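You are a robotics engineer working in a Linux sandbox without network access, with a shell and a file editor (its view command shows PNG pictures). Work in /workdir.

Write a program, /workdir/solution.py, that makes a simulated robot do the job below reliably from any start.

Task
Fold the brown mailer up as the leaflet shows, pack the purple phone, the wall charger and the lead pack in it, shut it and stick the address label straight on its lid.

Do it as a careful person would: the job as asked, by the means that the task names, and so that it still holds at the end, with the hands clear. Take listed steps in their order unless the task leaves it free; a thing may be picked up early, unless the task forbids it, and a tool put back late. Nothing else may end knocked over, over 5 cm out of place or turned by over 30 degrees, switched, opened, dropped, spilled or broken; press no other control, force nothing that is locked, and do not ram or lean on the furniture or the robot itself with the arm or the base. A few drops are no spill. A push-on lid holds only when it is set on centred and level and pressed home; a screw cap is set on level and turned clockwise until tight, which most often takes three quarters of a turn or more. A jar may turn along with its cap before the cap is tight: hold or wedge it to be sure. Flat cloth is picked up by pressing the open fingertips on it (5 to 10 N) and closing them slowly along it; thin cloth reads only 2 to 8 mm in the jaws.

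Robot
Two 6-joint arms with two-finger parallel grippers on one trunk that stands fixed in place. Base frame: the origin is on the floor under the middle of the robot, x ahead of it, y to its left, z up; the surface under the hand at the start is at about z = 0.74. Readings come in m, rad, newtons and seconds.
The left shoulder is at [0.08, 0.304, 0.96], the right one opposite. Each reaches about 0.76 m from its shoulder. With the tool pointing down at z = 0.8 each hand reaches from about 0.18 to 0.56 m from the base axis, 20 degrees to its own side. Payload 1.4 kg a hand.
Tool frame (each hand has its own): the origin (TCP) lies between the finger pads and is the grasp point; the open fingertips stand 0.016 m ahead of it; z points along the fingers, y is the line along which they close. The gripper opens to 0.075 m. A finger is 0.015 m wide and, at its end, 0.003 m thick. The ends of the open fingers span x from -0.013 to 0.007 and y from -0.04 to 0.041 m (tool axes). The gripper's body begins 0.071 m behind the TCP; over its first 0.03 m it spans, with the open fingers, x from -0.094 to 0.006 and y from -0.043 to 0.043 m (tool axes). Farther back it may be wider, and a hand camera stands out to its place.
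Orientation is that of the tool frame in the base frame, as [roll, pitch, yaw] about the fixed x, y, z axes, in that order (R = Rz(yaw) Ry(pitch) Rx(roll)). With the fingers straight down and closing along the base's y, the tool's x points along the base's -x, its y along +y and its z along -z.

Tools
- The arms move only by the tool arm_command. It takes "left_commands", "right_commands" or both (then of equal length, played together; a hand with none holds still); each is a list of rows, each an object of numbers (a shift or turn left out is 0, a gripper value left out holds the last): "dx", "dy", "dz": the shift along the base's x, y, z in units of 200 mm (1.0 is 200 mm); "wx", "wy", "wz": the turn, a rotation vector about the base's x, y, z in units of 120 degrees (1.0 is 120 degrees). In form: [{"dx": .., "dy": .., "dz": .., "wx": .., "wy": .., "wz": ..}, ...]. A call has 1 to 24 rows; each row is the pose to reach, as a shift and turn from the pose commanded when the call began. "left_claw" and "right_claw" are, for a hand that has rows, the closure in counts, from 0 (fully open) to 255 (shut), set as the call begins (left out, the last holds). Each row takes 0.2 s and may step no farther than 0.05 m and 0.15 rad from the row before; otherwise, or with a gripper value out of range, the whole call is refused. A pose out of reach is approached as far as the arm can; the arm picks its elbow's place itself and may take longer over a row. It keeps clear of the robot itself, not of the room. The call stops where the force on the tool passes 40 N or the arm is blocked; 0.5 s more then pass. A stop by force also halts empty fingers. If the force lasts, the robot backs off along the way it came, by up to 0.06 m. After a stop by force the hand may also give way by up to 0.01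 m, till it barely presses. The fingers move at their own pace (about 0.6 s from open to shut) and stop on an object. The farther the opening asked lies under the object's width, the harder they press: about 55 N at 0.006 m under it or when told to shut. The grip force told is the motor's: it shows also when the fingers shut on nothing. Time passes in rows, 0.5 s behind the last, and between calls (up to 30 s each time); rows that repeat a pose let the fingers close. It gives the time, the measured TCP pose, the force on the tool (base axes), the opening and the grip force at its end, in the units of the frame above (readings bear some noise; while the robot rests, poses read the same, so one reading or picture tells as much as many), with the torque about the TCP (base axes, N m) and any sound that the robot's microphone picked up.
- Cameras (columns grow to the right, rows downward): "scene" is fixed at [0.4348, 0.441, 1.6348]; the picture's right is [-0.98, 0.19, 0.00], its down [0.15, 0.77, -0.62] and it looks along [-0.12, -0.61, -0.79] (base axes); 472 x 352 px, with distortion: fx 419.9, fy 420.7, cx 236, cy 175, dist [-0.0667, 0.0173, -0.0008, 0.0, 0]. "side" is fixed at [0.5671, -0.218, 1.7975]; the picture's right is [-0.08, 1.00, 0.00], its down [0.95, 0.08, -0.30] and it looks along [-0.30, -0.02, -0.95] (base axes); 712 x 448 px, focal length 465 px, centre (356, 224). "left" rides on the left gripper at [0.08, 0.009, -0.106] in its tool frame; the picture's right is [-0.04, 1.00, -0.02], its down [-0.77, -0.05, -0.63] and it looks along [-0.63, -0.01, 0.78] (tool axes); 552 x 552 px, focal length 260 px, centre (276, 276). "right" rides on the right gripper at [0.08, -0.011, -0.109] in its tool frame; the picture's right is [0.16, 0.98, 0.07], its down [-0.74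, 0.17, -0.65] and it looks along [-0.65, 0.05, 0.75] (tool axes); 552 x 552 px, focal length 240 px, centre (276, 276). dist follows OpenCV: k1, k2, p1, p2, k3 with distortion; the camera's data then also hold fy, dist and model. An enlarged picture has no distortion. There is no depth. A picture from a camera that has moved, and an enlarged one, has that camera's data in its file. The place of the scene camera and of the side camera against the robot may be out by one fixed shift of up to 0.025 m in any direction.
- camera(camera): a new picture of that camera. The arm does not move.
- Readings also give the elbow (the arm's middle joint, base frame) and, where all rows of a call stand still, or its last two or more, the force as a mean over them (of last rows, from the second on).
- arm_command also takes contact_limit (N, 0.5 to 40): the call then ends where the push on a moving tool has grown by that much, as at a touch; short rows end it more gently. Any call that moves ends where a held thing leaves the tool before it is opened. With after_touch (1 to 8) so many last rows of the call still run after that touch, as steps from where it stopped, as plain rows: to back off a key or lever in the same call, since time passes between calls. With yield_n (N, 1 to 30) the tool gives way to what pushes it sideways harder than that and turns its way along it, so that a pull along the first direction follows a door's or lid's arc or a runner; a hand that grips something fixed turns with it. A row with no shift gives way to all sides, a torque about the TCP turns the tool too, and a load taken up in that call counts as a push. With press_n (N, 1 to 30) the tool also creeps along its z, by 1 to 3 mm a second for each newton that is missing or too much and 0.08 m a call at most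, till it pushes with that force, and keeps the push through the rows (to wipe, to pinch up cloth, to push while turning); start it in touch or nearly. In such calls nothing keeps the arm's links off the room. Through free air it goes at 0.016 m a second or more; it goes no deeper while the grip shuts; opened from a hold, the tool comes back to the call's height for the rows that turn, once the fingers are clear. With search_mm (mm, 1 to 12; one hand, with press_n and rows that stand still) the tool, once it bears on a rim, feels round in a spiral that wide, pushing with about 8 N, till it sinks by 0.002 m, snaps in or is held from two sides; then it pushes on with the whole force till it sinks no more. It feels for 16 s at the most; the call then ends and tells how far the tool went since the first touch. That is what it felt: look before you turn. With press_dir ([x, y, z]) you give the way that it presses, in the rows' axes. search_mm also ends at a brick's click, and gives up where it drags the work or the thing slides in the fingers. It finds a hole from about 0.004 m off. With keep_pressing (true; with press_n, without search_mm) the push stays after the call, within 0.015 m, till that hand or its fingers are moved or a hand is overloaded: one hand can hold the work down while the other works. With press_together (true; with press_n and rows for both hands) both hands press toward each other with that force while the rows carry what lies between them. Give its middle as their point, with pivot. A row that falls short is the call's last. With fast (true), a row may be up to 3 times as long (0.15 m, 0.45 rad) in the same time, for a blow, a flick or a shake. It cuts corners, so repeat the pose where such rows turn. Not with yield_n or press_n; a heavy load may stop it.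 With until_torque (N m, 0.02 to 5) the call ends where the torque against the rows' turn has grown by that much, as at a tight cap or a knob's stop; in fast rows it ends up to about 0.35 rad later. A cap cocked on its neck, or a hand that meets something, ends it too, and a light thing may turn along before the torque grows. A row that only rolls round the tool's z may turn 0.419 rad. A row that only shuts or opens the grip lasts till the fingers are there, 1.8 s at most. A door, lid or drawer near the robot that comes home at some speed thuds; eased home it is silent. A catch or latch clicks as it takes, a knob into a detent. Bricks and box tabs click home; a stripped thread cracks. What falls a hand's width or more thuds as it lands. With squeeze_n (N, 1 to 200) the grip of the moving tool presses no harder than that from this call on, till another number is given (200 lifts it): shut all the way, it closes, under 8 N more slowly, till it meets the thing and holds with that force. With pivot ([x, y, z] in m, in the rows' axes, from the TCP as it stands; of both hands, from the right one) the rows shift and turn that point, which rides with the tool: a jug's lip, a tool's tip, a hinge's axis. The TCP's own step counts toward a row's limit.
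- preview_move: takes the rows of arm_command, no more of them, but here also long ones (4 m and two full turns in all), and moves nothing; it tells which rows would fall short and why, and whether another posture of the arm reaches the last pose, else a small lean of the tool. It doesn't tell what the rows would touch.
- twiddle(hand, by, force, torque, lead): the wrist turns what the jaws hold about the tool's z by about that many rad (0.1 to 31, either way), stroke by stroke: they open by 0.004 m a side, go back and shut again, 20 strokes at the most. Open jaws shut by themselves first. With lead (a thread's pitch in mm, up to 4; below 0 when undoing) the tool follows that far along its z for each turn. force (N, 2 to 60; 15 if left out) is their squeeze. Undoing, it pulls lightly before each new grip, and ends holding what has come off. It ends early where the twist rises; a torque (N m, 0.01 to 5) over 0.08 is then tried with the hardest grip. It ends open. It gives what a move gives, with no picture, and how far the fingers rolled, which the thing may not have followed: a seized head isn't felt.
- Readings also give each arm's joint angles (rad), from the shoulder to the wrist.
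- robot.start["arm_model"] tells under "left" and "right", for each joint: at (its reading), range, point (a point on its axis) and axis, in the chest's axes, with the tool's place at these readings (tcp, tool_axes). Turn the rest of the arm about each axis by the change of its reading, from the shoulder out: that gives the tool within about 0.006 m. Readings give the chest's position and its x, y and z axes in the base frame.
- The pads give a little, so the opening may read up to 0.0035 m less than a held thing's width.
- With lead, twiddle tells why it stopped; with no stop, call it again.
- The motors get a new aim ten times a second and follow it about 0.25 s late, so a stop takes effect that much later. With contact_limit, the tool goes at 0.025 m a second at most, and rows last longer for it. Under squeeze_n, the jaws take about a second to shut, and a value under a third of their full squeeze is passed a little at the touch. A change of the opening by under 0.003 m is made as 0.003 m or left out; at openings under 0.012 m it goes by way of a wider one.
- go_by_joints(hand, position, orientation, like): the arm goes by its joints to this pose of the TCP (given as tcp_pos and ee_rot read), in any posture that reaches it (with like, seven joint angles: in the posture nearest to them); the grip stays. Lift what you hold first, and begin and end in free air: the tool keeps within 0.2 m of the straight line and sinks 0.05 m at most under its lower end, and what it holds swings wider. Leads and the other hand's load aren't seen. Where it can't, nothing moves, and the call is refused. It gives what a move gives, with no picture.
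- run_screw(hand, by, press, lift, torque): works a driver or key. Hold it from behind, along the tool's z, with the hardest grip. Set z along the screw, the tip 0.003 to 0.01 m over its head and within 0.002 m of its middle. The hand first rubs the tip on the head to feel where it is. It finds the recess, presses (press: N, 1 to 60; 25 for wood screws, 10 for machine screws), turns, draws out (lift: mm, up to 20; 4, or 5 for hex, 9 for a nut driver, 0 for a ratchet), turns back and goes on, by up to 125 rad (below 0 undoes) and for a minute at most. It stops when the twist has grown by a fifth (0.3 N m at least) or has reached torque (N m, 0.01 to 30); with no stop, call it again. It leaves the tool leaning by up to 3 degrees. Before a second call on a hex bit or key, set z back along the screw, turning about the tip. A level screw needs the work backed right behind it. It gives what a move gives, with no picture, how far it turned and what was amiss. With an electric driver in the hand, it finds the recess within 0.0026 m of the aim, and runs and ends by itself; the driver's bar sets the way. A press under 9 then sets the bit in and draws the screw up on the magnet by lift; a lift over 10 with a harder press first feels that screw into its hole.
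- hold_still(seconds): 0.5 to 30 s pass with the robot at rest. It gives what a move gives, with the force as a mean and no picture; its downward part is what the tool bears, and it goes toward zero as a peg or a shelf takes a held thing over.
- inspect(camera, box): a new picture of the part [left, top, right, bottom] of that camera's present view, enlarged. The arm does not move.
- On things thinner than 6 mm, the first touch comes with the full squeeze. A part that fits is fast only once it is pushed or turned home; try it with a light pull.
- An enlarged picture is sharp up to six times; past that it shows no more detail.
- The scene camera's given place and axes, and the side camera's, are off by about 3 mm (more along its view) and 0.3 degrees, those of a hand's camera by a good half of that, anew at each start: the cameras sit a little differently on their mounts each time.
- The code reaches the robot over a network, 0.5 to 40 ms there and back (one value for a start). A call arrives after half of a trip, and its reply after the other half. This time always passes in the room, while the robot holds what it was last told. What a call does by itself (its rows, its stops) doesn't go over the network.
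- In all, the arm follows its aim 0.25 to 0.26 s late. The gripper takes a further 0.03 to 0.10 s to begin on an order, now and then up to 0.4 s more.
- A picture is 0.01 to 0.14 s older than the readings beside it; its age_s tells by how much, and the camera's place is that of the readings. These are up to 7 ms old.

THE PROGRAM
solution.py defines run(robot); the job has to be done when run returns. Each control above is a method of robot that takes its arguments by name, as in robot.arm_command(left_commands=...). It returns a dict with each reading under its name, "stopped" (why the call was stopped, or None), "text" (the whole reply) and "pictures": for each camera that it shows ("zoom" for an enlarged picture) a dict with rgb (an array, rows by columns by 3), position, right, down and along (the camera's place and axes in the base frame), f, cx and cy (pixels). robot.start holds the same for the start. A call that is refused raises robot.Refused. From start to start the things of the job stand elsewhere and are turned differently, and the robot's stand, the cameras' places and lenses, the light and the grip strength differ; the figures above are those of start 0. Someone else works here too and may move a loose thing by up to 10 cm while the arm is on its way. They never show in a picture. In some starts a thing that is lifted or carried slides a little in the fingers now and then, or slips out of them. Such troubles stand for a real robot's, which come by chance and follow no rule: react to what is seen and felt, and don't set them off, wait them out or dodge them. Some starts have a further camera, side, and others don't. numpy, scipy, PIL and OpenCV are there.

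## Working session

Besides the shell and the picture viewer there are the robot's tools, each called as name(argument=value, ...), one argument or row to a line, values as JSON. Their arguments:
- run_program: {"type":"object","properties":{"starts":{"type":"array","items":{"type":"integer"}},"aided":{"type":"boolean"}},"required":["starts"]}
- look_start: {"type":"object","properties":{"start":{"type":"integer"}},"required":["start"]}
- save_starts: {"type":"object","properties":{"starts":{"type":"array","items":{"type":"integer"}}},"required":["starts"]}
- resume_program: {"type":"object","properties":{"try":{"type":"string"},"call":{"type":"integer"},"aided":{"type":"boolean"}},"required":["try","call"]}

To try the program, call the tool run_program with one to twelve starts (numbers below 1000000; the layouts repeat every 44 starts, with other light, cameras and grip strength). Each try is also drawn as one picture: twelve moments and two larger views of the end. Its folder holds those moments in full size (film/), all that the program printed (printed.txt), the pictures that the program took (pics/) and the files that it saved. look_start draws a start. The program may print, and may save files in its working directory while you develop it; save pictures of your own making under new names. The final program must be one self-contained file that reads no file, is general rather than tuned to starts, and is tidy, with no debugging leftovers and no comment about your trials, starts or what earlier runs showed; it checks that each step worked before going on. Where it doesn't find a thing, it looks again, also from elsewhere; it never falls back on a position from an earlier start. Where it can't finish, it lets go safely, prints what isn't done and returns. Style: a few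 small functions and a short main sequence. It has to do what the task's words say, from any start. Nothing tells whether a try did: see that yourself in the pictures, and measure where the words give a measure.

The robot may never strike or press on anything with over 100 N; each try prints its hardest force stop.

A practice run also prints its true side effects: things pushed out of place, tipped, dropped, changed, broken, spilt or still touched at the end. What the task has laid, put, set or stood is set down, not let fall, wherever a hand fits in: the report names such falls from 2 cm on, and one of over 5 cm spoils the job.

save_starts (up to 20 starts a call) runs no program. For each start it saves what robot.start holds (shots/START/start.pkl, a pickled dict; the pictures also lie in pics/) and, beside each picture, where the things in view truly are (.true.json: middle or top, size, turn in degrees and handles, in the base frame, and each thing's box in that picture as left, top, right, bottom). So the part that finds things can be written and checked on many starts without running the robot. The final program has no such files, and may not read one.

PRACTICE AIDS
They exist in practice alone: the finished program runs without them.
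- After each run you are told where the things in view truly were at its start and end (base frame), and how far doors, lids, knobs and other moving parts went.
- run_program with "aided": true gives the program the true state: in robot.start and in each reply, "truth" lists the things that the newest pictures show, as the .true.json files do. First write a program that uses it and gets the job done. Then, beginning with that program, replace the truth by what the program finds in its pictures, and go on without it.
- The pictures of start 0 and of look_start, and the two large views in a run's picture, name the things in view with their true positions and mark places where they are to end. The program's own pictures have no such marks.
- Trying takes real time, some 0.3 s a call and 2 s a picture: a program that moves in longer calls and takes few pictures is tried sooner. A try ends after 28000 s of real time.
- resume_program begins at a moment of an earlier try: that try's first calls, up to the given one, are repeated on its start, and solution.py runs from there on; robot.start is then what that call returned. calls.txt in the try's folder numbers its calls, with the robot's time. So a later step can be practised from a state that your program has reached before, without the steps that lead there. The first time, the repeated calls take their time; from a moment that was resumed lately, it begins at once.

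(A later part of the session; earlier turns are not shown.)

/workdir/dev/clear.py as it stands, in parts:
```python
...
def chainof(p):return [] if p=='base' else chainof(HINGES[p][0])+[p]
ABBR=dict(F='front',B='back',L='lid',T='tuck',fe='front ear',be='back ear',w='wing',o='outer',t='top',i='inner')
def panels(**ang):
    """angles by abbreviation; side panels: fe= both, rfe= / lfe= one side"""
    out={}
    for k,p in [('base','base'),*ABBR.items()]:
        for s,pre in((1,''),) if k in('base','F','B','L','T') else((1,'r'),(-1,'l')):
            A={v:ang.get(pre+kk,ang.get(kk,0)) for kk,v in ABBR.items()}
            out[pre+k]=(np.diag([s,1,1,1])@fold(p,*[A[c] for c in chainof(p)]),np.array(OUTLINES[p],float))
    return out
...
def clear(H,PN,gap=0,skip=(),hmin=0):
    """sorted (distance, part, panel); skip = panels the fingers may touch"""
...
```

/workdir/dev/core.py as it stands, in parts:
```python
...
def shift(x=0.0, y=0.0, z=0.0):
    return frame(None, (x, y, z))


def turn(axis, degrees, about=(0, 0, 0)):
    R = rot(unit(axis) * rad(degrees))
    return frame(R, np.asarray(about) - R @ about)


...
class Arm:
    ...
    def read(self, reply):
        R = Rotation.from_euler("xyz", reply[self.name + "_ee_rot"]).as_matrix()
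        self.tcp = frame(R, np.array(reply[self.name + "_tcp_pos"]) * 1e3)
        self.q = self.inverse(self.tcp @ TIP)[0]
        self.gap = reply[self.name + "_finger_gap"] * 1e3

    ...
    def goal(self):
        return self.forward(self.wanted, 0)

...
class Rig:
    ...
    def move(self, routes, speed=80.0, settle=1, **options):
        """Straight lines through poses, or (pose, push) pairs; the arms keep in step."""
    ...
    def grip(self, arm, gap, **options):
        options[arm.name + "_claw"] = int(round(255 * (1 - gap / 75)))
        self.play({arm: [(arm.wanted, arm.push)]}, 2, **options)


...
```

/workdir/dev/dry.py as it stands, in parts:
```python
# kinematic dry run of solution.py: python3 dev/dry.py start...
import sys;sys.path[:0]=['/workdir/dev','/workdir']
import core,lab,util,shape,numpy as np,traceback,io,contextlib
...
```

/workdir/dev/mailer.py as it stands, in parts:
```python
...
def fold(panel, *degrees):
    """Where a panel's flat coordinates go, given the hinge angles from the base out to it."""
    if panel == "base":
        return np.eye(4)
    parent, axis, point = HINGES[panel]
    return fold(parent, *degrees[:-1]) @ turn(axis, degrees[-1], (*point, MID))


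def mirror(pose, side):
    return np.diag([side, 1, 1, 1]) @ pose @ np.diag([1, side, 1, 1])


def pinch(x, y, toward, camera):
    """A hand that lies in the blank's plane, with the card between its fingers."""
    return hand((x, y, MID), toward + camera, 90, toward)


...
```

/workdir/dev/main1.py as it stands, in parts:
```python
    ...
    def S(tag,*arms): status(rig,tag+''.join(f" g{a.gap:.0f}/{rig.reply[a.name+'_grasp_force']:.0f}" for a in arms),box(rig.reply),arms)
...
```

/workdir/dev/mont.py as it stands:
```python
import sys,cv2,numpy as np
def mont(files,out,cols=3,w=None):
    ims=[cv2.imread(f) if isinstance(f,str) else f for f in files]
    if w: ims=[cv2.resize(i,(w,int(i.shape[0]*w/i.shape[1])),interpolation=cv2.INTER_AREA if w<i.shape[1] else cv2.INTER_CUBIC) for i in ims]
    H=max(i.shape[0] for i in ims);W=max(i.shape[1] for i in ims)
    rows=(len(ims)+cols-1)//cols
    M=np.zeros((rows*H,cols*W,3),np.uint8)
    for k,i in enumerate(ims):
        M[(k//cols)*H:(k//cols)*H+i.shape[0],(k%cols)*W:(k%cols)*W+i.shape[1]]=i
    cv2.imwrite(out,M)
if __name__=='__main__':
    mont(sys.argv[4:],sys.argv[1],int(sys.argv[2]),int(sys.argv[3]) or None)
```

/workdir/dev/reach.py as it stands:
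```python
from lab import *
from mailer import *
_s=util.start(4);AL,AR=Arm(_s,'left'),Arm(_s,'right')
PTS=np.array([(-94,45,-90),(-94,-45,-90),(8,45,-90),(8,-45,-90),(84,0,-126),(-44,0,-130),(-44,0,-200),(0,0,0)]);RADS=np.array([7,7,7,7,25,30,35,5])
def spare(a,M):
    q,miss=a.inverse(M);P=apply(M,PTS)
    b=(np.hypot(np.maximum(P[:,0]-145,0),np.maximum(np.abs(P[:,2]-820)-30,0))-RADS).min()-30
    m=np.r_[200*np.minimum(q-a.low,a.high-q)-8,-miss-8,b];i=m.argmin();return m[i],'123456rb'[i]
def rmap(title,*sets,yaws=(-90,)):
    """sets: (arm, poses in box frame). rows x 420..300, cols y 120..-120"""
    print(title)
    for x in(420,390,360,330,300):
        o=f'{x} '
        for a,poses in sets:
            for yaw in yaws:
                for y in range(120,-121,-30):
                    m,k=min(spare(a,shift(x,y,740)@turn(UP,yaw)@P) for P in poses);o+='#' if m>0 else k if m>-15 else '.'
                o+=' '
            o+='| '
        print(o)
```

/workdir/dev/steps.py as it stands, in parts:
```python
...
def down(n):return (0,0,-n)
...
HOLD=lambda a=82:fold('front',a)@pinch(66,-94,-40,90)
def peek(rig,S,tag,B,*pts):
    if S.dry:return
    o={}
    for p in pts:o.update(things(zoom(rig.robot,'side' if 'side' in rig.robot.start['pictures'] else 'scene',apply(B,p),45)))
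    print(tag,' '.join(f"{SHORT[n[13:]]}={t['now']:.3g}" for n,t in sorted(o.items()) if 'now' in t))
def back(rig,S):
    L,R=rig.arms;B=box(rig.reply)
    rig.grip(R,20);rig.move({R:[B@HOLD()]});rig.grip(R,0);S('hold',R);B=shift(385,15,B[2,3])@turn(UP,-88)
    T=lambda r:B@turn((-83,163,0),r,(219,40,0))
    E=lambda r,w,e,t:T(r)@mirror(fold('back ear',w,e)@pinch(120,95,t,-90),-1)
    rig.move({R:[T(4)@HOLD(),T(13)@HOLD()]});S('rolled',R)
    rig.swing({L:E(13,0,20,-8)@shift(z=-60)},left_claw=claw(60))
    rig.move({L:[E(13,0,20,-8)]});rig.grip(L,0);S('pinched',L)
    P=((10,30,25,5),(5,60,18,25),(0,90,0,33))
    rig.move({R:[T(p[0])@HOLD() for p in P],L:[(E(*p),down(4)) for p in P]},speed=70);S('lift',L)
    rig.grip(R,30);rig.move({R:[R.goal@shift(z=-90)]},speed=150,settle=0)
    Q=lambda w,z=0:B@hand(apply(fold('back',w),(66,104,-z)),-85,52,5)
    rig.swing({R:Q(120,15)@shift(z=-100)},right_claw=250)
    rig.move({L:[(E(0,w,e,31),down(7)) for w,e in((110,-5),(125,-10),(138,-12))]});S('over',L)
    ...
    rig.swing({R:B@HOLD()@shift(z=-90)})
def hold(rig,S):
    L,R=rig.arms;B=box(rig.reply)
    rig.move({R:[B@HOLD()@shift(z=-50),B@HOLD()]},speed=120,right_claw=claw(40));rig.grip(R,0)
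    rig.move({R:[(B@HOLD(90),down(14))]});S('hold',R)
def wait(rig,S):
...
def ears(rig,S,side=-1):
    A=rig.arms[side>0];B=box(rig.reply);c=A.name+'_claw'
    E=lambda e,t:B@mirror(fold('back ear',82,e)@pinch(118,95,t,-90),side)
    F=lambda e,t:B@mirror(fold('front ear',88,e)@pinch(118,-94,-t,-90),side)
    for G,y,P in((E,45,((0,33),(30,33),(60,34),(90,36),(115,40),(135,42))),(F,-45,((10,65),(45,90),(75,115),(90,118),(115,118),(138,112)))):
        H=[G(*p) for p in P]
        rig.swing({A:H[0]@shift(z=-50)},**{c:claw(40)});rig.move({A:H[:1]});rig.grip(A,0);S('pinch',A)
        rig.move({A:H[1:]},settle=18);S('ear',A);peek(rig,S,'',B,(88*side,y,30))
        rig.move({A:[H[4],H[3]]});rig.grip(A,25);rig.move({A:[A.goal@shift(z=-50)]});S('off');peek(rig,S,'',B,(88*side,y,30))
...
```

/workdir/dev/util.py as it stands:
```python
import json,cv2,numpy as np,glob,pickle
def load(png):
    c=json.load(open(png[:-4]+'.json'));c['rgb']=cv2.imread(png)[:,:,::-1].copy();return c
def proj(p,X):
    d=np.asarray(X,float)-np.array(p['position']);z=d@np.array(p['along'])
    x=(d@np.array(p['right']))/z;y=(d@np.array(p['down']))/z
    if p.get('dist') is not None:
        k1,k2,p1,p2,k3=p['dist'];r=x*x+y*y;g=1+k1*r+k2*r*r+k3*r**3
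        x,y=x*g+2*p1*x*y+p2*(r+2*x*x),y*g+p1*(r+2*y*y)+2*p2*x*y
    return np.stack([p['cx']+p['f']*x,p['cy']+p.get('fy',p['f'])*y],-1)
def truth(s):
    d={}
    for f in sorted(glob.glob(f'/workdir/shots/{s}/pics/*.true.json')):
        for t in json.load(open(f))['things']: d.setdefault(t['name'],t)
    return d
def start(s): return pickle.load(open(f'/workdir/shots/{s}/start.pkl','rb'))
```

```bash
cd /workdir && ./last
```

```text
## /workdir/runs/041_start4
resumed 036_start4 28 0.27
#31 hold g2/58: [406, 25, 743] -95 F=81.4 |r [66.5 -61.8 42.1] f[0.2 -0.3 0.1]
#32 rolled g2/58: [391, 7, 785] -89 t12 F=81.8 |r [74.2 -57.1 34.8] f[-1.4 -0.4 0.4]
#35 pinched g1/58: [389, 6, 787] -89 t11 F=84.4 lbe=21.6 |l [-119.5 94.3 27.8] f[-0.2 -0.6 0.5]
#36 lift g1/58: [377, 12, 746] -90 t2 F=86.1 lbe=3.5 |l [-129.2 56.6 34.4] f[2.5 1. -7.3]
#40 over g1/58: [355, 3, 743] -89 B=133 lbe=-10.2 li=6.3 lt=6.8 |l [-129.3 41.7 26. ] f[1.4 3.9 -8.3]
#41 touch g1/58 g0/0: [355, 3, 743] -89 B=136 lbe=-11.3 li=6.3 lt=6.8 |l [-128.8 41.7 25.7] f[0.7 2.8 -8.1] |r [67.8 32.3 29.4] f[0.2 -3.8 -8.5]
#42 Loff g1/0: [303, 11, 745] -100 t1 B=75.3 li=2.9 lt=3.1 |r [74. 71.7 -1.1] f[2. 0.4 0.4]
#43 press g1/0: [303, 11, 745] -100 t1 B=75 li=2.9 lt=3 |r [75.6 71.9 -2.4] f[-3.1 -0.2 -6. ]
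#44 press g1/0: [303, 11, 745] -100 t1 B=72.9 li=2.9 lt=3 |r [65.8 77.7 -1.6] f[-0.8 0.2 -0.2]
 B=72.9 lbe=-1.9 li=2.9 lw=1.2 lo=1.8 lt=3 rbe=-0.8 rw=0.1 ro=1.4 rt=0.9
#46 up g1/0: [301, 11, 746] -100 t1 B=68.4 li=2.9 lt=3 |r [49.9 135.1 44.5] f[-0.5 0. 0.2]
#47 off: [301, 11, 746] -100 t1 li=2.9 lt=3
 lbe=-1.9 lfe=0.2 li=2.9 lw=1.2 lo=1.8 lt=3 L=0.8 rbe=-0.8 rw=0.1 T=0
STOP stopped in row 5 (right hand): the arm was blocked (hand on something outside); the comman
ERR ["right hand out of reach, approached as far as the arm can: row 5 (row 5: the arm would meet the robot's body; short by 0.004 m and 0.017 rad)"]
```

```bash
cd /workdir && cat > /tmp/a.py <<'E'
import sys;sys.path.insert(0,'/workdir/dev')
from clear import *
for w in(150,160):
 for t in(20,33,45):
  for e in(-22,-30,-45):
    H=fold('back ear',w,e)@pinch(122,95,t,-90)
    o=''
    for yaw in(-90,-75,-60,-45):
      for x,y in((350,20),(400,20),(400,-50)):
        m,k=spare(AL,shift(x,y,740)@turn(UP,yaw)@mirror(H,-1));o+=f' {m:4.0f}{"abcdefrB"["123456rb".index(k)]}'
      o+=' |'
    print(w,t,e,o,*clear(H,panels(F=80,B=w,rbe=e),2,('rbe','rw'),12)[:2])
print('front')
for w in(145,155):
 for t in(-40,-50,-65):
    H=fold('front',w)@pinch(50,-101,t,90)
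    o=''
    for yaw in(-135,-120,-105,-90):
      for x,y in((330,20),(400,20),(350,-50)):
        m,k=spare(AR,shift(x,y,740)@turn(UP,yaw)@H);o+=f' {m:4.0f}{"abcdefrB"["123456rb".index(k)]}'
      o+=' |'
    print(w,t,o,*clear(H,panels(F=w),2,('F','rfe'),12)[:2])
E
python3 /tmp/a.py
```

```text
150 20 -22   -61f  -64f    7f |   25c   39f   75c |  -86d   -3d   15d | -106d  -50d  -19B | (30, 'f', 'ro') (31, 'f', 'table')
150 20 -30   -84f  -89f  -25f |   16f    7f   59f |   -6c   31c   52B |  -19B   10B   10B | (35, 'f', 'ro') (36, 'f', 'table')
150 20 -45  -106f -114f  -64f |  -22f  -33f   16f |   20B   51f   70B |   -7B   43B   43B | (38, 'f', 'B') (43, 'f', 'L')
150 33 -22     7f   -1f   46f |    8c   45c   63B |  -40d   14B   14B |  -30B  -17B  -17B | (16, 'rail', 'rw') (18, 'f', 'rfe')
150 33 -30   -21f  -29f   18f |   19c   47f   80c |   -2c   30c   37B |  -17B    8B    8B | (18, 'rail', 'rw') (24, 'f', 'rfe')
150 33 -45   -57f  -67f  -25f |   22f    7f   46f |   15B   65B   65B |   -5B   45B   45B | (25, 'rail', 'rw') (32, 'f', 'rfe')
150 45 -22    34c   35f   69f |    2B   40c   45B |  -21B    7B    7B |  -26B  -14B  -14B | (2, 'rail', 'rw') (4, 'f', 'rfe')
150 45 -30    19f    8f   44f |   16c   51c   61B |   -3B   26B   26B |  -16B    6B    6B | (3, 'rail', 'rw') (8, 'f', 'rfe')
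150 45 -45   -21f  -34f    2f |   39B   35f   68f |   14B   61B   61B |    0B   43B   43B | (7, 'rail', 'rw') (14, 'f', 'rfe')
160 20 -22   -61f  -64f    2f |  -20d   31f   28d | -152d  -65d  -24d | -109d  -76d  -43B | (15, 'f', 'rfe') (21, 'rail', 'ri')
160 20 -30   -82f  -88f  -27f |   14f    4f   50f |  -43d   20c   23B |  -30B  -15B  -15B | (21, 'f', 'rfe') (30, 'f', 'ro')
160 20 -45  -102f -111f  -62f |  -16f  -29f   15f |    6B   52c   56B |  -18B   32B   32B | (32, 'f', 'rfe') (38, 'f', 'B')
160 33 -22     4f   -3f   38f |  -81d   -9d   12d | -102d  -50d  -16B |  -49B  -46B  -46B | (0, 'f', 'rfe') (16, 'rail', 'rw')
160 33 -30   -22f  -30f   12f |    4B   40c   49B |  -27B    4B    4B |  -34B  -22B  -22B | (4, 'f', 'rfe') (18, 'rail', 'rw')
160 33 -45   -55f  -66f  -26f |   23f    7f   42f |    3B   45B   45B |  -15B   23B   23B | (12, 'f', 'rfe') (25, 'rail', 'rw')
160 45 -22   -30d   28d   38d |  -82d  -26d   14B |  -51B  -26B  -26B |  -51B  -48B  -48B | (-1, 'f', 'rfe') (2, 'rail', 'rw')
160 45 -30    15f    4f   35f |  -18B   26B   26B |  -34B  -10B  -10B |  -34B  -28B  -28B | (-1, 'f', 'rfe') (3, 'rail', 'rw')
160 45 -45   -22f  -35f   -2f |   13B   31f   52B |   -4B   24B   24B |  -16B    9B    9B | (-1, 'f', 'rfe') (7, 'rail', 'rw')
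front
145 -40   -13B   55B    6B |   26B   77e   46B |   61e   61e   66e |   70e   -3d   21d | (15, 'cam', 'ri') (16, 'rail', 'ro')
145 -50     3B   73B   23B |   46B   79e   66B |   77e   51r   90e |   36d  -52d   -4d | (22, 'rail', 'rbe') (22, 'rail', 'ro')
145 -65    35B   98e   55B |   80B   60r  100B |   64r  -23d   31d |  -30d  -72d  -43d | (26, 'f', 'base') (27, 'f', 'table')
155 -40    -6B   60B   12B |   33B   52e   40e |   40e   42e   55e |   16d  -70d  -38d | (-1, 'rail', 'table') (0, 'rail', 'ro')
155 -50    10B   76e   29B |   53B   51e   54e |   58e   13r   29d |  -36d  -86d  -68d | (2, 'rail', 'rbe') (3, 'rail', 'ro')
155 -65    43B   65e   63B |   68e   28r   63d |    2d  -67d  -31d |  -91d -102d -107d | (8, 'rail', 'rbe') (9, 'rail', 'B')
```

```bash
cd /workdir
python3 - <<'E'
s=open('dev/steps.py').read()
a=s.index("    rig.grip(R,30);rig.move({R:[R.goal@shift(z=-90)]}");b=s.index('def hold')
s=s[:a]+'''    rig.grip(R,30);rig.move({R:[R.goal@shift(z=-50),B@shift(130,-30,80)@HOLD()]},speed=150)
    B=shift(400,-10,B[2,3])@turn(UP,-75)
    rig.move({L:[(E(0,w,e,30),down(8)) for w,e in((110,-5),(135,-18),(150,-28),(160,-34))]},settle=18);S('over',L);peek(rig,S,'',B,(-88,56,30))
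    rig.move({L:[(E(0,135,-18,30),down(7)),(E(0,110,-8,31),down(4)),(E(0,92,-8,33),down(1))]});S('up',L);rig.grip(L,30);rig.move({L:[L.goal@shift(z=-50)]});S('off');peek(rig,S,'',B,(-88,56,30))
'''+s[b:]
s=s.replace("B=shift(385,15,B[2,3])@turn(UP,-88)","B=shift(390,-10,B[2,3])@turn(UP,-82)")
s=s.replace("rig.move({R:[(B@HOLD(90),down(14))]});S('hold',R)","B=shift(395,-25,742)@turn(UP,-88);rig.move({R:[shift(z=6)@R.goal,shift(z=6)@B@HOLD(),(B@HOLD(88),down(14))]});S('hold',R)")
s=s.replace("fold('back ear',82,e)@pinch(118,95,t,-90)","fold('back ear',87,e)@pinch(118,95,t,-90)").replace("((0,33),(30,33)","((-5,33),(30,33)")
open('dev/steps.py','w').write(s)
E
./steps back,hold,ears,roll 036_start4:28
```

```text
start 4 t 150.7
```

resume_program(
  try="036_start4",
  call=28,
  aided=true,
)

```text
start 4: the program ran to its end; ended at 84 s after 17 calls; force stops 0; side effects: none; picture: runs/042_start4/film.png
truly, at the start (base frame, m): brown mailer middle [0.408, -0.012, 0.743], turned -110.0 degrees; purple phone middle [0.622, 0.203, 0.75], turned -127.0 degrees; brown mailer inside top [0.412, -0.013, 0.744], turned -110.0 degrees; wall charger middle [0.33, 0.228, 0.75], turned -94.0 degrees; lead pack middle [0.555, 0.292, 0.75], turned -172.0 degrees; address label middle [0.488, -0.35, 0.817], turned -110.0 degrees; blue phone plug middle [0.396, -0.473, 0.746], turned -95.0 degrees; blue usb plug middle [0.391, -0.528, 0.747], turned -95.0 degrees; blue lead middle [0.286, -0.491, 0.744]; black banana plug middle [0.388, -0.586, 0.748], turned -95.0 degrees; black lead middle [0.275, -0.604, 0.744]; black banana plug middle [0.383, -0.642, 0.748], turned -95.0 degrees; label feeder middle [0.526, -0.364, 0.78], turned -110.0 degrees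; red banana plug middle [0.378, -0.701, 0.748], turned -95.0 degrees; brown mailer right inner wall middle [0.344, -0.189, 0.743], turned to 0.0 degrees (shut 90.0, open 0.0); brown mailer right wall top middle [0.355, -0.158, 0.743], turned to 0.0 degrees (shut 90.0, open 0.0)
truly, at the end (base frame, m): brown mailer middle [0.412, -0.021, 0.743], turned -65.0 degrees; purple phone middle [0.622, 0.203, 0.75], turned -127.0 degrees; brown mailer inside top [0.416, -0.019, 0.744], turned -65.0 degrees; wall charger middle [0.329, 0.229, 0.75], turned -97.0 degrees; lead pack middle [0.555, 0.292, 0.75], turned -172.0 degrees; address label middle [0.488, -0.35, 0.817], turned -110.0 degrees; brown mailer left lid wing middle [0.432, 0.105, 0.86], turned to -0.0 degrees (shut 90.0, open 0.0); brown mailer left back ear middle [0.424, 0.109, 0.772], turned to -10.8 degrees (shut 90.0, open 0.0); brown mailer left inner wall middle [0.334, 0.15, 0.744], turned to 0.4 degrees (shut 90.0, open 0.0); brown mailer left wall top middle [0.347, 0.12, 0.743], turned to 0.5 degrees (shut 90.0, open 0.0); brown mailer left outer wall middle [0.361, 0.09, 0.743], turned to 0.2 degrees (shut 90.0, open 0.0); brown mailer right front ear middle [0.403, -0.15, 0.772], turned to -0.2 degrees (shut 90.0, open 0.0); brown mailer left front ear middle [0.308, 0.056, 0.772], turned to -0.1 degrees (shut 90.0, open 0.0); brown mailer lid middle [0.476, 0.009, 0.859], turned to 0.8 degrees (shut 90.0, open 0.0); brown mailer back wall middle [0.467, 0.004, 0.774], turned to 82.7 degrees (shut 90.0, open 0.0); brown mailer right wall top middle [0.477, -0.162, 0.743], turned to 1.0 degrees (shut 90.0, open 0.0)
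truly, parts that move: brown mailer right inner wall turns from 90 (shut) to 0 (open) degrees: 0 at the start, 0 to 1.2 on the way, 1.2 at the end; brown mailer right wall top turns from 90 (shut) to 0 (open) degrees: 0 at the start, 0 to 1.3 on the way, 1 at the end; brown mailer right front ear turns from 90 (shut) to 0 (open) degrees: -0.2 at the start, -0.3 to -0.2 on the way, -0.2 at the end; brown mailer front wall turns from 90 (shut) to 0 (open) degrees: 82.9 at the start, 77.3 to 85.9 on the way, 77.3 at the end; brown mailer right outer wall turns from 90 (shut) to 0 (open) degrees: 0.2 at the start, 0.1 to 1.7 on the way, 1.7 at the end; brown mailer right back ear turns from 90 (shut) to 0 (open) degrees: 0.2 at the start, -0.1 to 0.7 on the way, -0.1 at the end; brown mailer back wall turns from 90 (shut) to 0 (open) degrees: 0.1 at the start, -0 to 149.1 on the way, 82.7 at the end; brown mailer left front ear turns from 90 (shut) to 0 (open) degrees: -0.2 at the start, -0.2 to -0.1 on the way, -0.1 at the end
```

```bash
cd /workdir && ./last
```

```text
## /workdir/runs/042_start4
resumed 036_start4 28 0.27
#31 hold g2/58: [406, 25, 743] -95 F=81.4 |r [66.5 -61.8 42.1] f[0.2 -0.3 0.1]
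#32 rolled g2/58: [397, -17, 785] -83 t12 F=81 |r [75.3 -55.6 35.8] f[-1.7 -0.3 -0.1]
#35 pinched g1/58: [396, -19, 789] -83 t11 F=84.2 lbe=21.3 |l [-120. 93.5 28. ] f[-0.1 -0.4 0.2]
#36 lift g1/58: [381, -12, 746] -84 t2 F=85.9 lbe=3.4 |l [-128. 56.4 32.6] f[3.2 1.6 -7.3]
#40 over g2/58: [364, -30, 743] -81 B=149 lbe=-26 |l [-126.2 41. 28.8] f[-0.2 4.5 -8.7]
 B=149 lbe=-26 lfe=-0.2 li=0.4 lw=-1.8 lo=0.8 lt=0.5 rfe=-0.2 ri=1.2 rw=1.3
#42 up g1/58: [417, -18, 747] -66 t4 B=87.9 F=77.4 lbe=-16.3 L=3.7 |l [-127.7 67.2 33.1] f[0.8 -0.8 -0.3]
#44 off: [412, -21, 743] -65 B=82.7 lbe=-10.8
 B=82.7 lbe=-10.8 lfe=-0.1 li=0.4 lw=-0 lo=0.2 lt=0.5 L=0.8 rfe=-0.2 rt=1
ERR right misses by 1 at [   5.   31.  107.   55.   39. -118.]
```

```bash
cd /workdir && python3 - <<'E'
s=open('dev/steps.py').read()
s=s.replace("    rig.move({L:[(E(0,135,-18,30),down(7))","def back2(rig,S):\n    L,R=rig.arms;B=shift(385,-15,742)@turn(UP,-95);E=lambda r,w,e,t:B@mirror(fold('back ear',w,e)@pinch(120,95,t,-90),-1)\n    rig.move({L:[(E(0,135,-18,30),down(7))")
open('dev/steps.py','w').write(s)
E
./steps back2,hold,ears,roll 042_start4:40
```

```text
start 4 t 150.1
  HANDS (11, 75) 1 ('j5', 'rail')
  ARMS (11, 75) 29 ('j5', 'rail')
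  HANDS (11, 76) 1 ('j5', 'f2')
  BEAM left (11, 76) 22 cam
  BEAM left (11, 74) 29 cam
  BEAM left (11, 75) 24 cam
```

resume_program(
  try="042_start4",
  call=40,
  aided=true,
)

```text
start 4: the program ran to its end; ended at 151 s after 46 calls; force stops 0; side effects: mailer front is still touched; mailer left inner is still touched; mailer left dust is still touched; picture: runs/043_start4/film.png
truly, at the start (base frame, m): brown mailer middle [0.408, -0.012, 0.743], turned -110.0 degrees; purple phone middle [0.622, 0.203, 0.75], turned -127.0 degrees; brown mailer inside top [0.412, -0.013, 0.744], turned -110.0 degrees; wall charger middle [0.33, 0.228, 0.75], turned -94.0 degrees; lead pack middle [0.555, 0.292, 0.75], turned -172.0 degrees; address label middle [0.488, -0.35, 0.817], turned -110.0 degrees; blue phone plug middle [0.396, -0.473, 0.746], turned -95.0 degrees; blue usb plug middle [0.391, -0.528, 0.747], turned -95.0 degrees; blue lead middle [0.286, -0.491, 0.744]; black banana plug middle [0.388, -0.586, 0.748], turned -95.0 degrees; black lead middle [0.275, -0.604, 0.744]; black banana plug middle [0.383, -0.642, 0.748], turned -95.0 degrees; label feeder middle [0.526, -0.364, 0.78], turned -110.0 degrees; red banana plug middle [0.378, -0.701, 0.748], turned -95.0 degrees; brown mailer right inner wall middle [0.344, -0.189, 0.743], turned to 0.0 degrees (shut 90.0, open 0.0); brown mailer right wall top middle [0.355, -0.158, 0.743], turned to 0.0 degrees (shut 90.0, open 0.0)
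truly, at the end (base frame, m): brown mailer middle [0.391, -0.039, 0.743], turned -89.0 degrees; purple phone middle [0.622, 0.203, 0.75], turned -127.0 degrees; brown mailer inside top [0.395, -0.039, 0.744], turned -89.0 degrees; wall charger middle [0.325, 0.231, 0.75], turned -102.0 degrees; lead pack middle [0.555, 0.292, 0.75], turned -172.0 degrees; address label middle [0.488, -0.35, 0.817], turned -110.0 degrees; brown mailer left wall top middle [0.389, 0.052, 0.807], turned to 17.8 degrees (shut 90.0, open 0.0); brown mailer left inner wall middle [0.39, 0.024, 0.796], turned to 99.7 degrees (shut 90.0, open 0.0); brown mailer right front ear middle [0.337, -0.153, 0.772], turned to -0.1 degrees (shut 90.0, open 0.0); brown mailer left outer wall middle [0.389, 0.052, 0.774], turned to 89.1 degrees (shut 90.0, open 0.0); brown mailer left front ear middle [0.358, 0.049, 0.772], turned to 89.5 degrees (shut 90.0, open 0.0); brown mailer left back ear middle [0.432, 0.051, 0.779], turned to 89.1 degrees (shut 90.0, open 0.0); brown mailer front wall middle [0.335, -0.04, 0.774], turned to 90.7 degrees (shut 90.0, open 0.0); brown mailer right outer wall middle [0.393, -0.161, 0.743], turned to 0.7 degrees (shut 90.0, open 0.0); brown mailer left lid wing middle [0.465, 0.051, 0.861], turned to 74.3 degrees (shut 90.0, open 0.0); brown mailer right wall top middle [0.393, -0.194, 0.744], turned to 1.3 degrees (shut 90.0, open 0.0)
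truly, parts that move: brown mailer right inner wall turns from 90 (shut) to 0 (open) degrees: 0 at the start, 0 to 1.2 on the way, 1.1 at the end; brown mailer right wall top turns from 90 (shut) to 0 (open) degrees: 0 at the start, 0 to 1.3 on the way, 1.3 at the end; brown mailer right front ear turns from 90 (shut) to 0 (open) degrees: -0.2 at the start, -0.3 to 0.1 on the way, -0.1 at the end; brown mailer front wall turns from 90 (shut) to 0 (open) degrees: 82.9 at the start, 74.4 to 90.8 on the way, 90.7 at the end; brown mailer right outer wall turns from 90 (shut) to 0 (open) degrees: 0.2 at the start, 0.1 to 1.8 on the way, 0.7 at the end; brown mailer right back ear turns from 90 (shut) to 0 (open) degrees: 0.2 at the start, -6.9 to 0.7 on the way, -6.9 at the end; brown mailer back wall turns from 90 (shut) to 0 (open) degrees: 0.1 at the start, -0 to 149.1 on the way, 78 at the end; brown mailer left front ear turns from 90 (shut) to 0 (open) degrees: -0.2 at the start, -0.2 to 139.1 on the way, 89.5 at the end
```

```bash
cd /workdir && ./last
```

```text
## /workdir/runs/043_start4
resumed 042_start4 40 0.3
#41 up g1/58: [399, -28, 745] -85 t1 B=91.3 lbe=-17.5 |l [-127. 68.2 31.3] f[0.1 -1.1 1.6]
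#43 off: [397, -29, 743] -85 lbe=-10.6
 lbe=-10.6 lfe=-0.1 li=0.4 lw=0.3 lo=0.2 lt=0.5 rfe=-0.2 ri=1 ro=0.3 rt=0.9
#47 hold g2/58: [391, -28, 743] -88 F=88.6 lbe=-10.6 rbe=-6.9 |r [67.8 -56.3 38.8] f[-3.5 1.1 -17.7]
#50 pinch g1/58: [391, -28, 743] -88 F=88.7 lbe=-5 |l [-119.3 61.9 41.6] f[0.8 0.6 -1. ]
#52 ear g1/58: [391, -26, 743] -86 B=78.9 F=88.1 lbe=130 lw=115 L=-7.4 |l [-67.6 40.6 46. ] f[0.1 0.2 -3.9]
 B=78.9 F=88.1 lbe=130 lfe=-0.1 lw=115 lo=0.4 L=-7.4 rfe=-0.2 ro=0.3 rt=0.9
#56 off: [393, -26, 743] -87 F=88 lbe=74.5 lw=65.3 rbe=-6.9
 F=88 lbe=74.5 lfe=-0.1 lw=65.3 lo=0.4 lt=0.5 rbe=-6.9 rfe=-0.2 ro=0.3 rt=0.9
#60 pinch g1/58: [393, -26, 743] -87 F=88.1 lbe=74.5 lfe=10.3 lw=65.3 |l [-116.6 -50.7 38.1] f[0.7 -0.3 -0.8]
#62 ear g1/58: [391, -22, 744] -86 t1 B=78.4 F=88.1 lbe=74.5 lfe=139 lw=66.1 |l [-58.5 -32.4 37.4] f[-1.5 -1.5 3.1]
 B=78.4 F=88.1 lbe=74.5 lfe=139 lw=66.1 lo=-0.7 lt=0.5 rfe=-0.2 ro=0.9 rt=0.9
#66 off: [390, -22, 743] -86 F=87.3 lbe=74.4 lfe=79.4 lw=66.1 rbe=-6.9
 F=87.3 lbe=74.4 lfe=79.4 lw=66.1 lo=-0 rbe=-6.9 rfe=-0.2 ri=1 ro=0.7 rt=0.9
#71 under g0/44: [397, -39, 757] -89 t6 F=74.4 lbe=74.4 lfe=79.4 |l [-201.2 -9.7 0.3] f[0.8 0.4 -0.1]
#72 down g0/45 g2/58: [391, -39, 743] -89 F=76.8 lbe=74.4 lfe=79.3 li=5.7 lo=8.4 lt=6.1 |l [-201.5 -1.3 12.6] f[-0. -0.5 0.5] |r [67. -65.9 37.1] f[-6.6 3.9 -22.4]
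#73 up g0/44: [391, -39, 744] -89 t1 F=78 lbe=74.4 lfe=79.3 li=9.1 lw=66 lo=26.2 lt=9.7 |l [-180.4 -6.1 54.1] f[1. 0.7 0.3]
#74 up g0/44: [391, -39, 743] -89 F=76.7 lbe=80.8 lfe=82 li=5.9 lw=66 lo=64.4 lt=6.4 |l [-131. -4. 95.] f[-0.3 -0.2 0.1]
#75 up g0/44: [391, -39, 743] -89 F=76.7 lbe=104 lfe=109 li=9.1 lw=120 lo=94.6 lt=11 |l [-72. -2.4 99.1] f[1.5 0.1 -1.8]
#77 over g70/0: [391, -39, 743] -89 F=90.8 lbe=88.1 lfe=89.4 li=31.2 lw=67.9 lo=86.5 lt=52.4 |l [-73.7 -2.3 67.2] f[-1.4 -0. -0.7]
#79 in g50/1: [391, -39, 743] -89 F=90.8 lbe=103 lfe=90 li=60.4 lw=71.8 lo=90.4 lt=37.8 |l [-67.8 -2.4 57.8] f[-0.9 0.7 -3.3]
#80 in g36/0: [391, -39, 743] -89 F=90.8 lbe=97.1 lfe=90.3 li=92.3 lw=73.9 lo=90.5 lt=15.8 |l [-73.6 -2.2 53.8] f[0.8 1.8 -8.6]
#81 in g34/58: [391, -39, 743] -89 F=90.7 lbe=88.9 lfe=89.5 li=106 lw=74.6 lo=88.5 lt=6.6 |l [-76.4 -1.7 52.6] f[1.8 2.4 -12.1]
#82 shut g34/58: [391, -39, 743] -89 F=90.7 lbe=89 lfe=89.5 li=103 lw=74.5 lo=88.9 lt=13.1 |l [-77.6 -0.8 51.6] f[1.6 1.9 -11.4]
#84 open g34/30: [391, -39, 743] -89 F=90.7 lbe=89.1 lfe=89.5 li=99.8 lw=74.3 lo=89.1 lt=17.7 |l [-77.8 -1. 50.8] f[1.5 1.8 -11. ]
 F=90.7 lbe=89.1 lfe=89.5 li=99.7 lw=74.3 lo=89.1 lt=17.8 rfe=-0.1 ro=0.7 rt=1.3
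```

```bash
cd /workdir && python3 dev/mont.py /tmp/m.png 2 552 $(ls runs/043_start4/pics/*left.png | tail -2)
```

```text
(no output)
```

View /tmp/m.png

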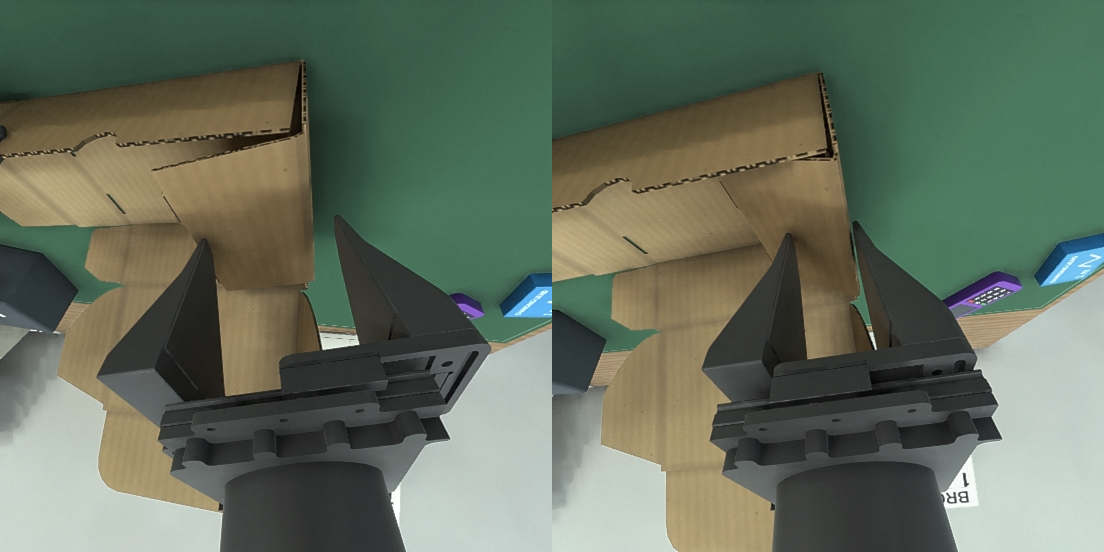

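```bash
cd /workdir
cat dev/layouts.py | head -40; python3 dev/layouts.py; ls /tmp/*.png
```

```text
import sys;sys.path.insert(0,'/workdir/dev')
import util,cv2,numpy as np
from flatfit import OUT
S=4.5;W,H=240,170
ims=[]
for st in range(44):
    s=util.start(st);t=util.truth(st);z=t['brown mailer']['centre'][2]
    j,i=np.meshgrid(np.arange(W),np.arange(H));X=np.stack([(830-i*S)/1e3,(450-j*S)/1e3,0*i+z],-1)
    p=s['pictures']['scene'];u=util.proj(p,X).astype(np.float32);im=cv2.remap(p['rgb'][:,:,::-1],u[...,0],u[...,1],cv2.INTER_LINEAR)
    px=lambda x,y:(int((450-y)/S),int((830-x)/S))
    P=np.array([px(330+v,-70-u) for u,v in OUT*1e3]);cv2.polylines(im,[P],True,(0,255,255),1)
    cv2.putText(im,str(st),(2,165),0,.5,(0,0,255),2);ims.append(im)
ims+=[0*ims[0]]*4
cv2.imwrite('/tmp/m.png',np.vstack([np.hstack(ims[k*6:k*6+6]) for k in range(8)]))
/tmp/m.png
```

```bash
cd /workdir && sed -i 's/px(330+v,-70-u) for u,v in OUT\*1e3/px(385+min(v,60),40-u) for u,v in OUT*1e3/' dev/layouts.py && python3 dev/layouts.py && python3 - <<'E'
import sys;sys.path.insert(0,'/workdir/dev')
import util,numpy as np
print(' '.join(f"{s}:{t['centre'][0]*100:.0f},{t['centre'][1]*100:.0f}" for s,t in sorted([(s,util.truth(s)['label feeder']) for s in range(44) if 'label feeder' in util.truth(s)],key=lambda a:-a[1]['centre'][1])))
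E
```

```text
25:44,-28 21:46,-30 42:40,-32 4:53,-36 27:44,-40 29:53,-40 31:39,-40 3:45,-46 0:20,-52
```

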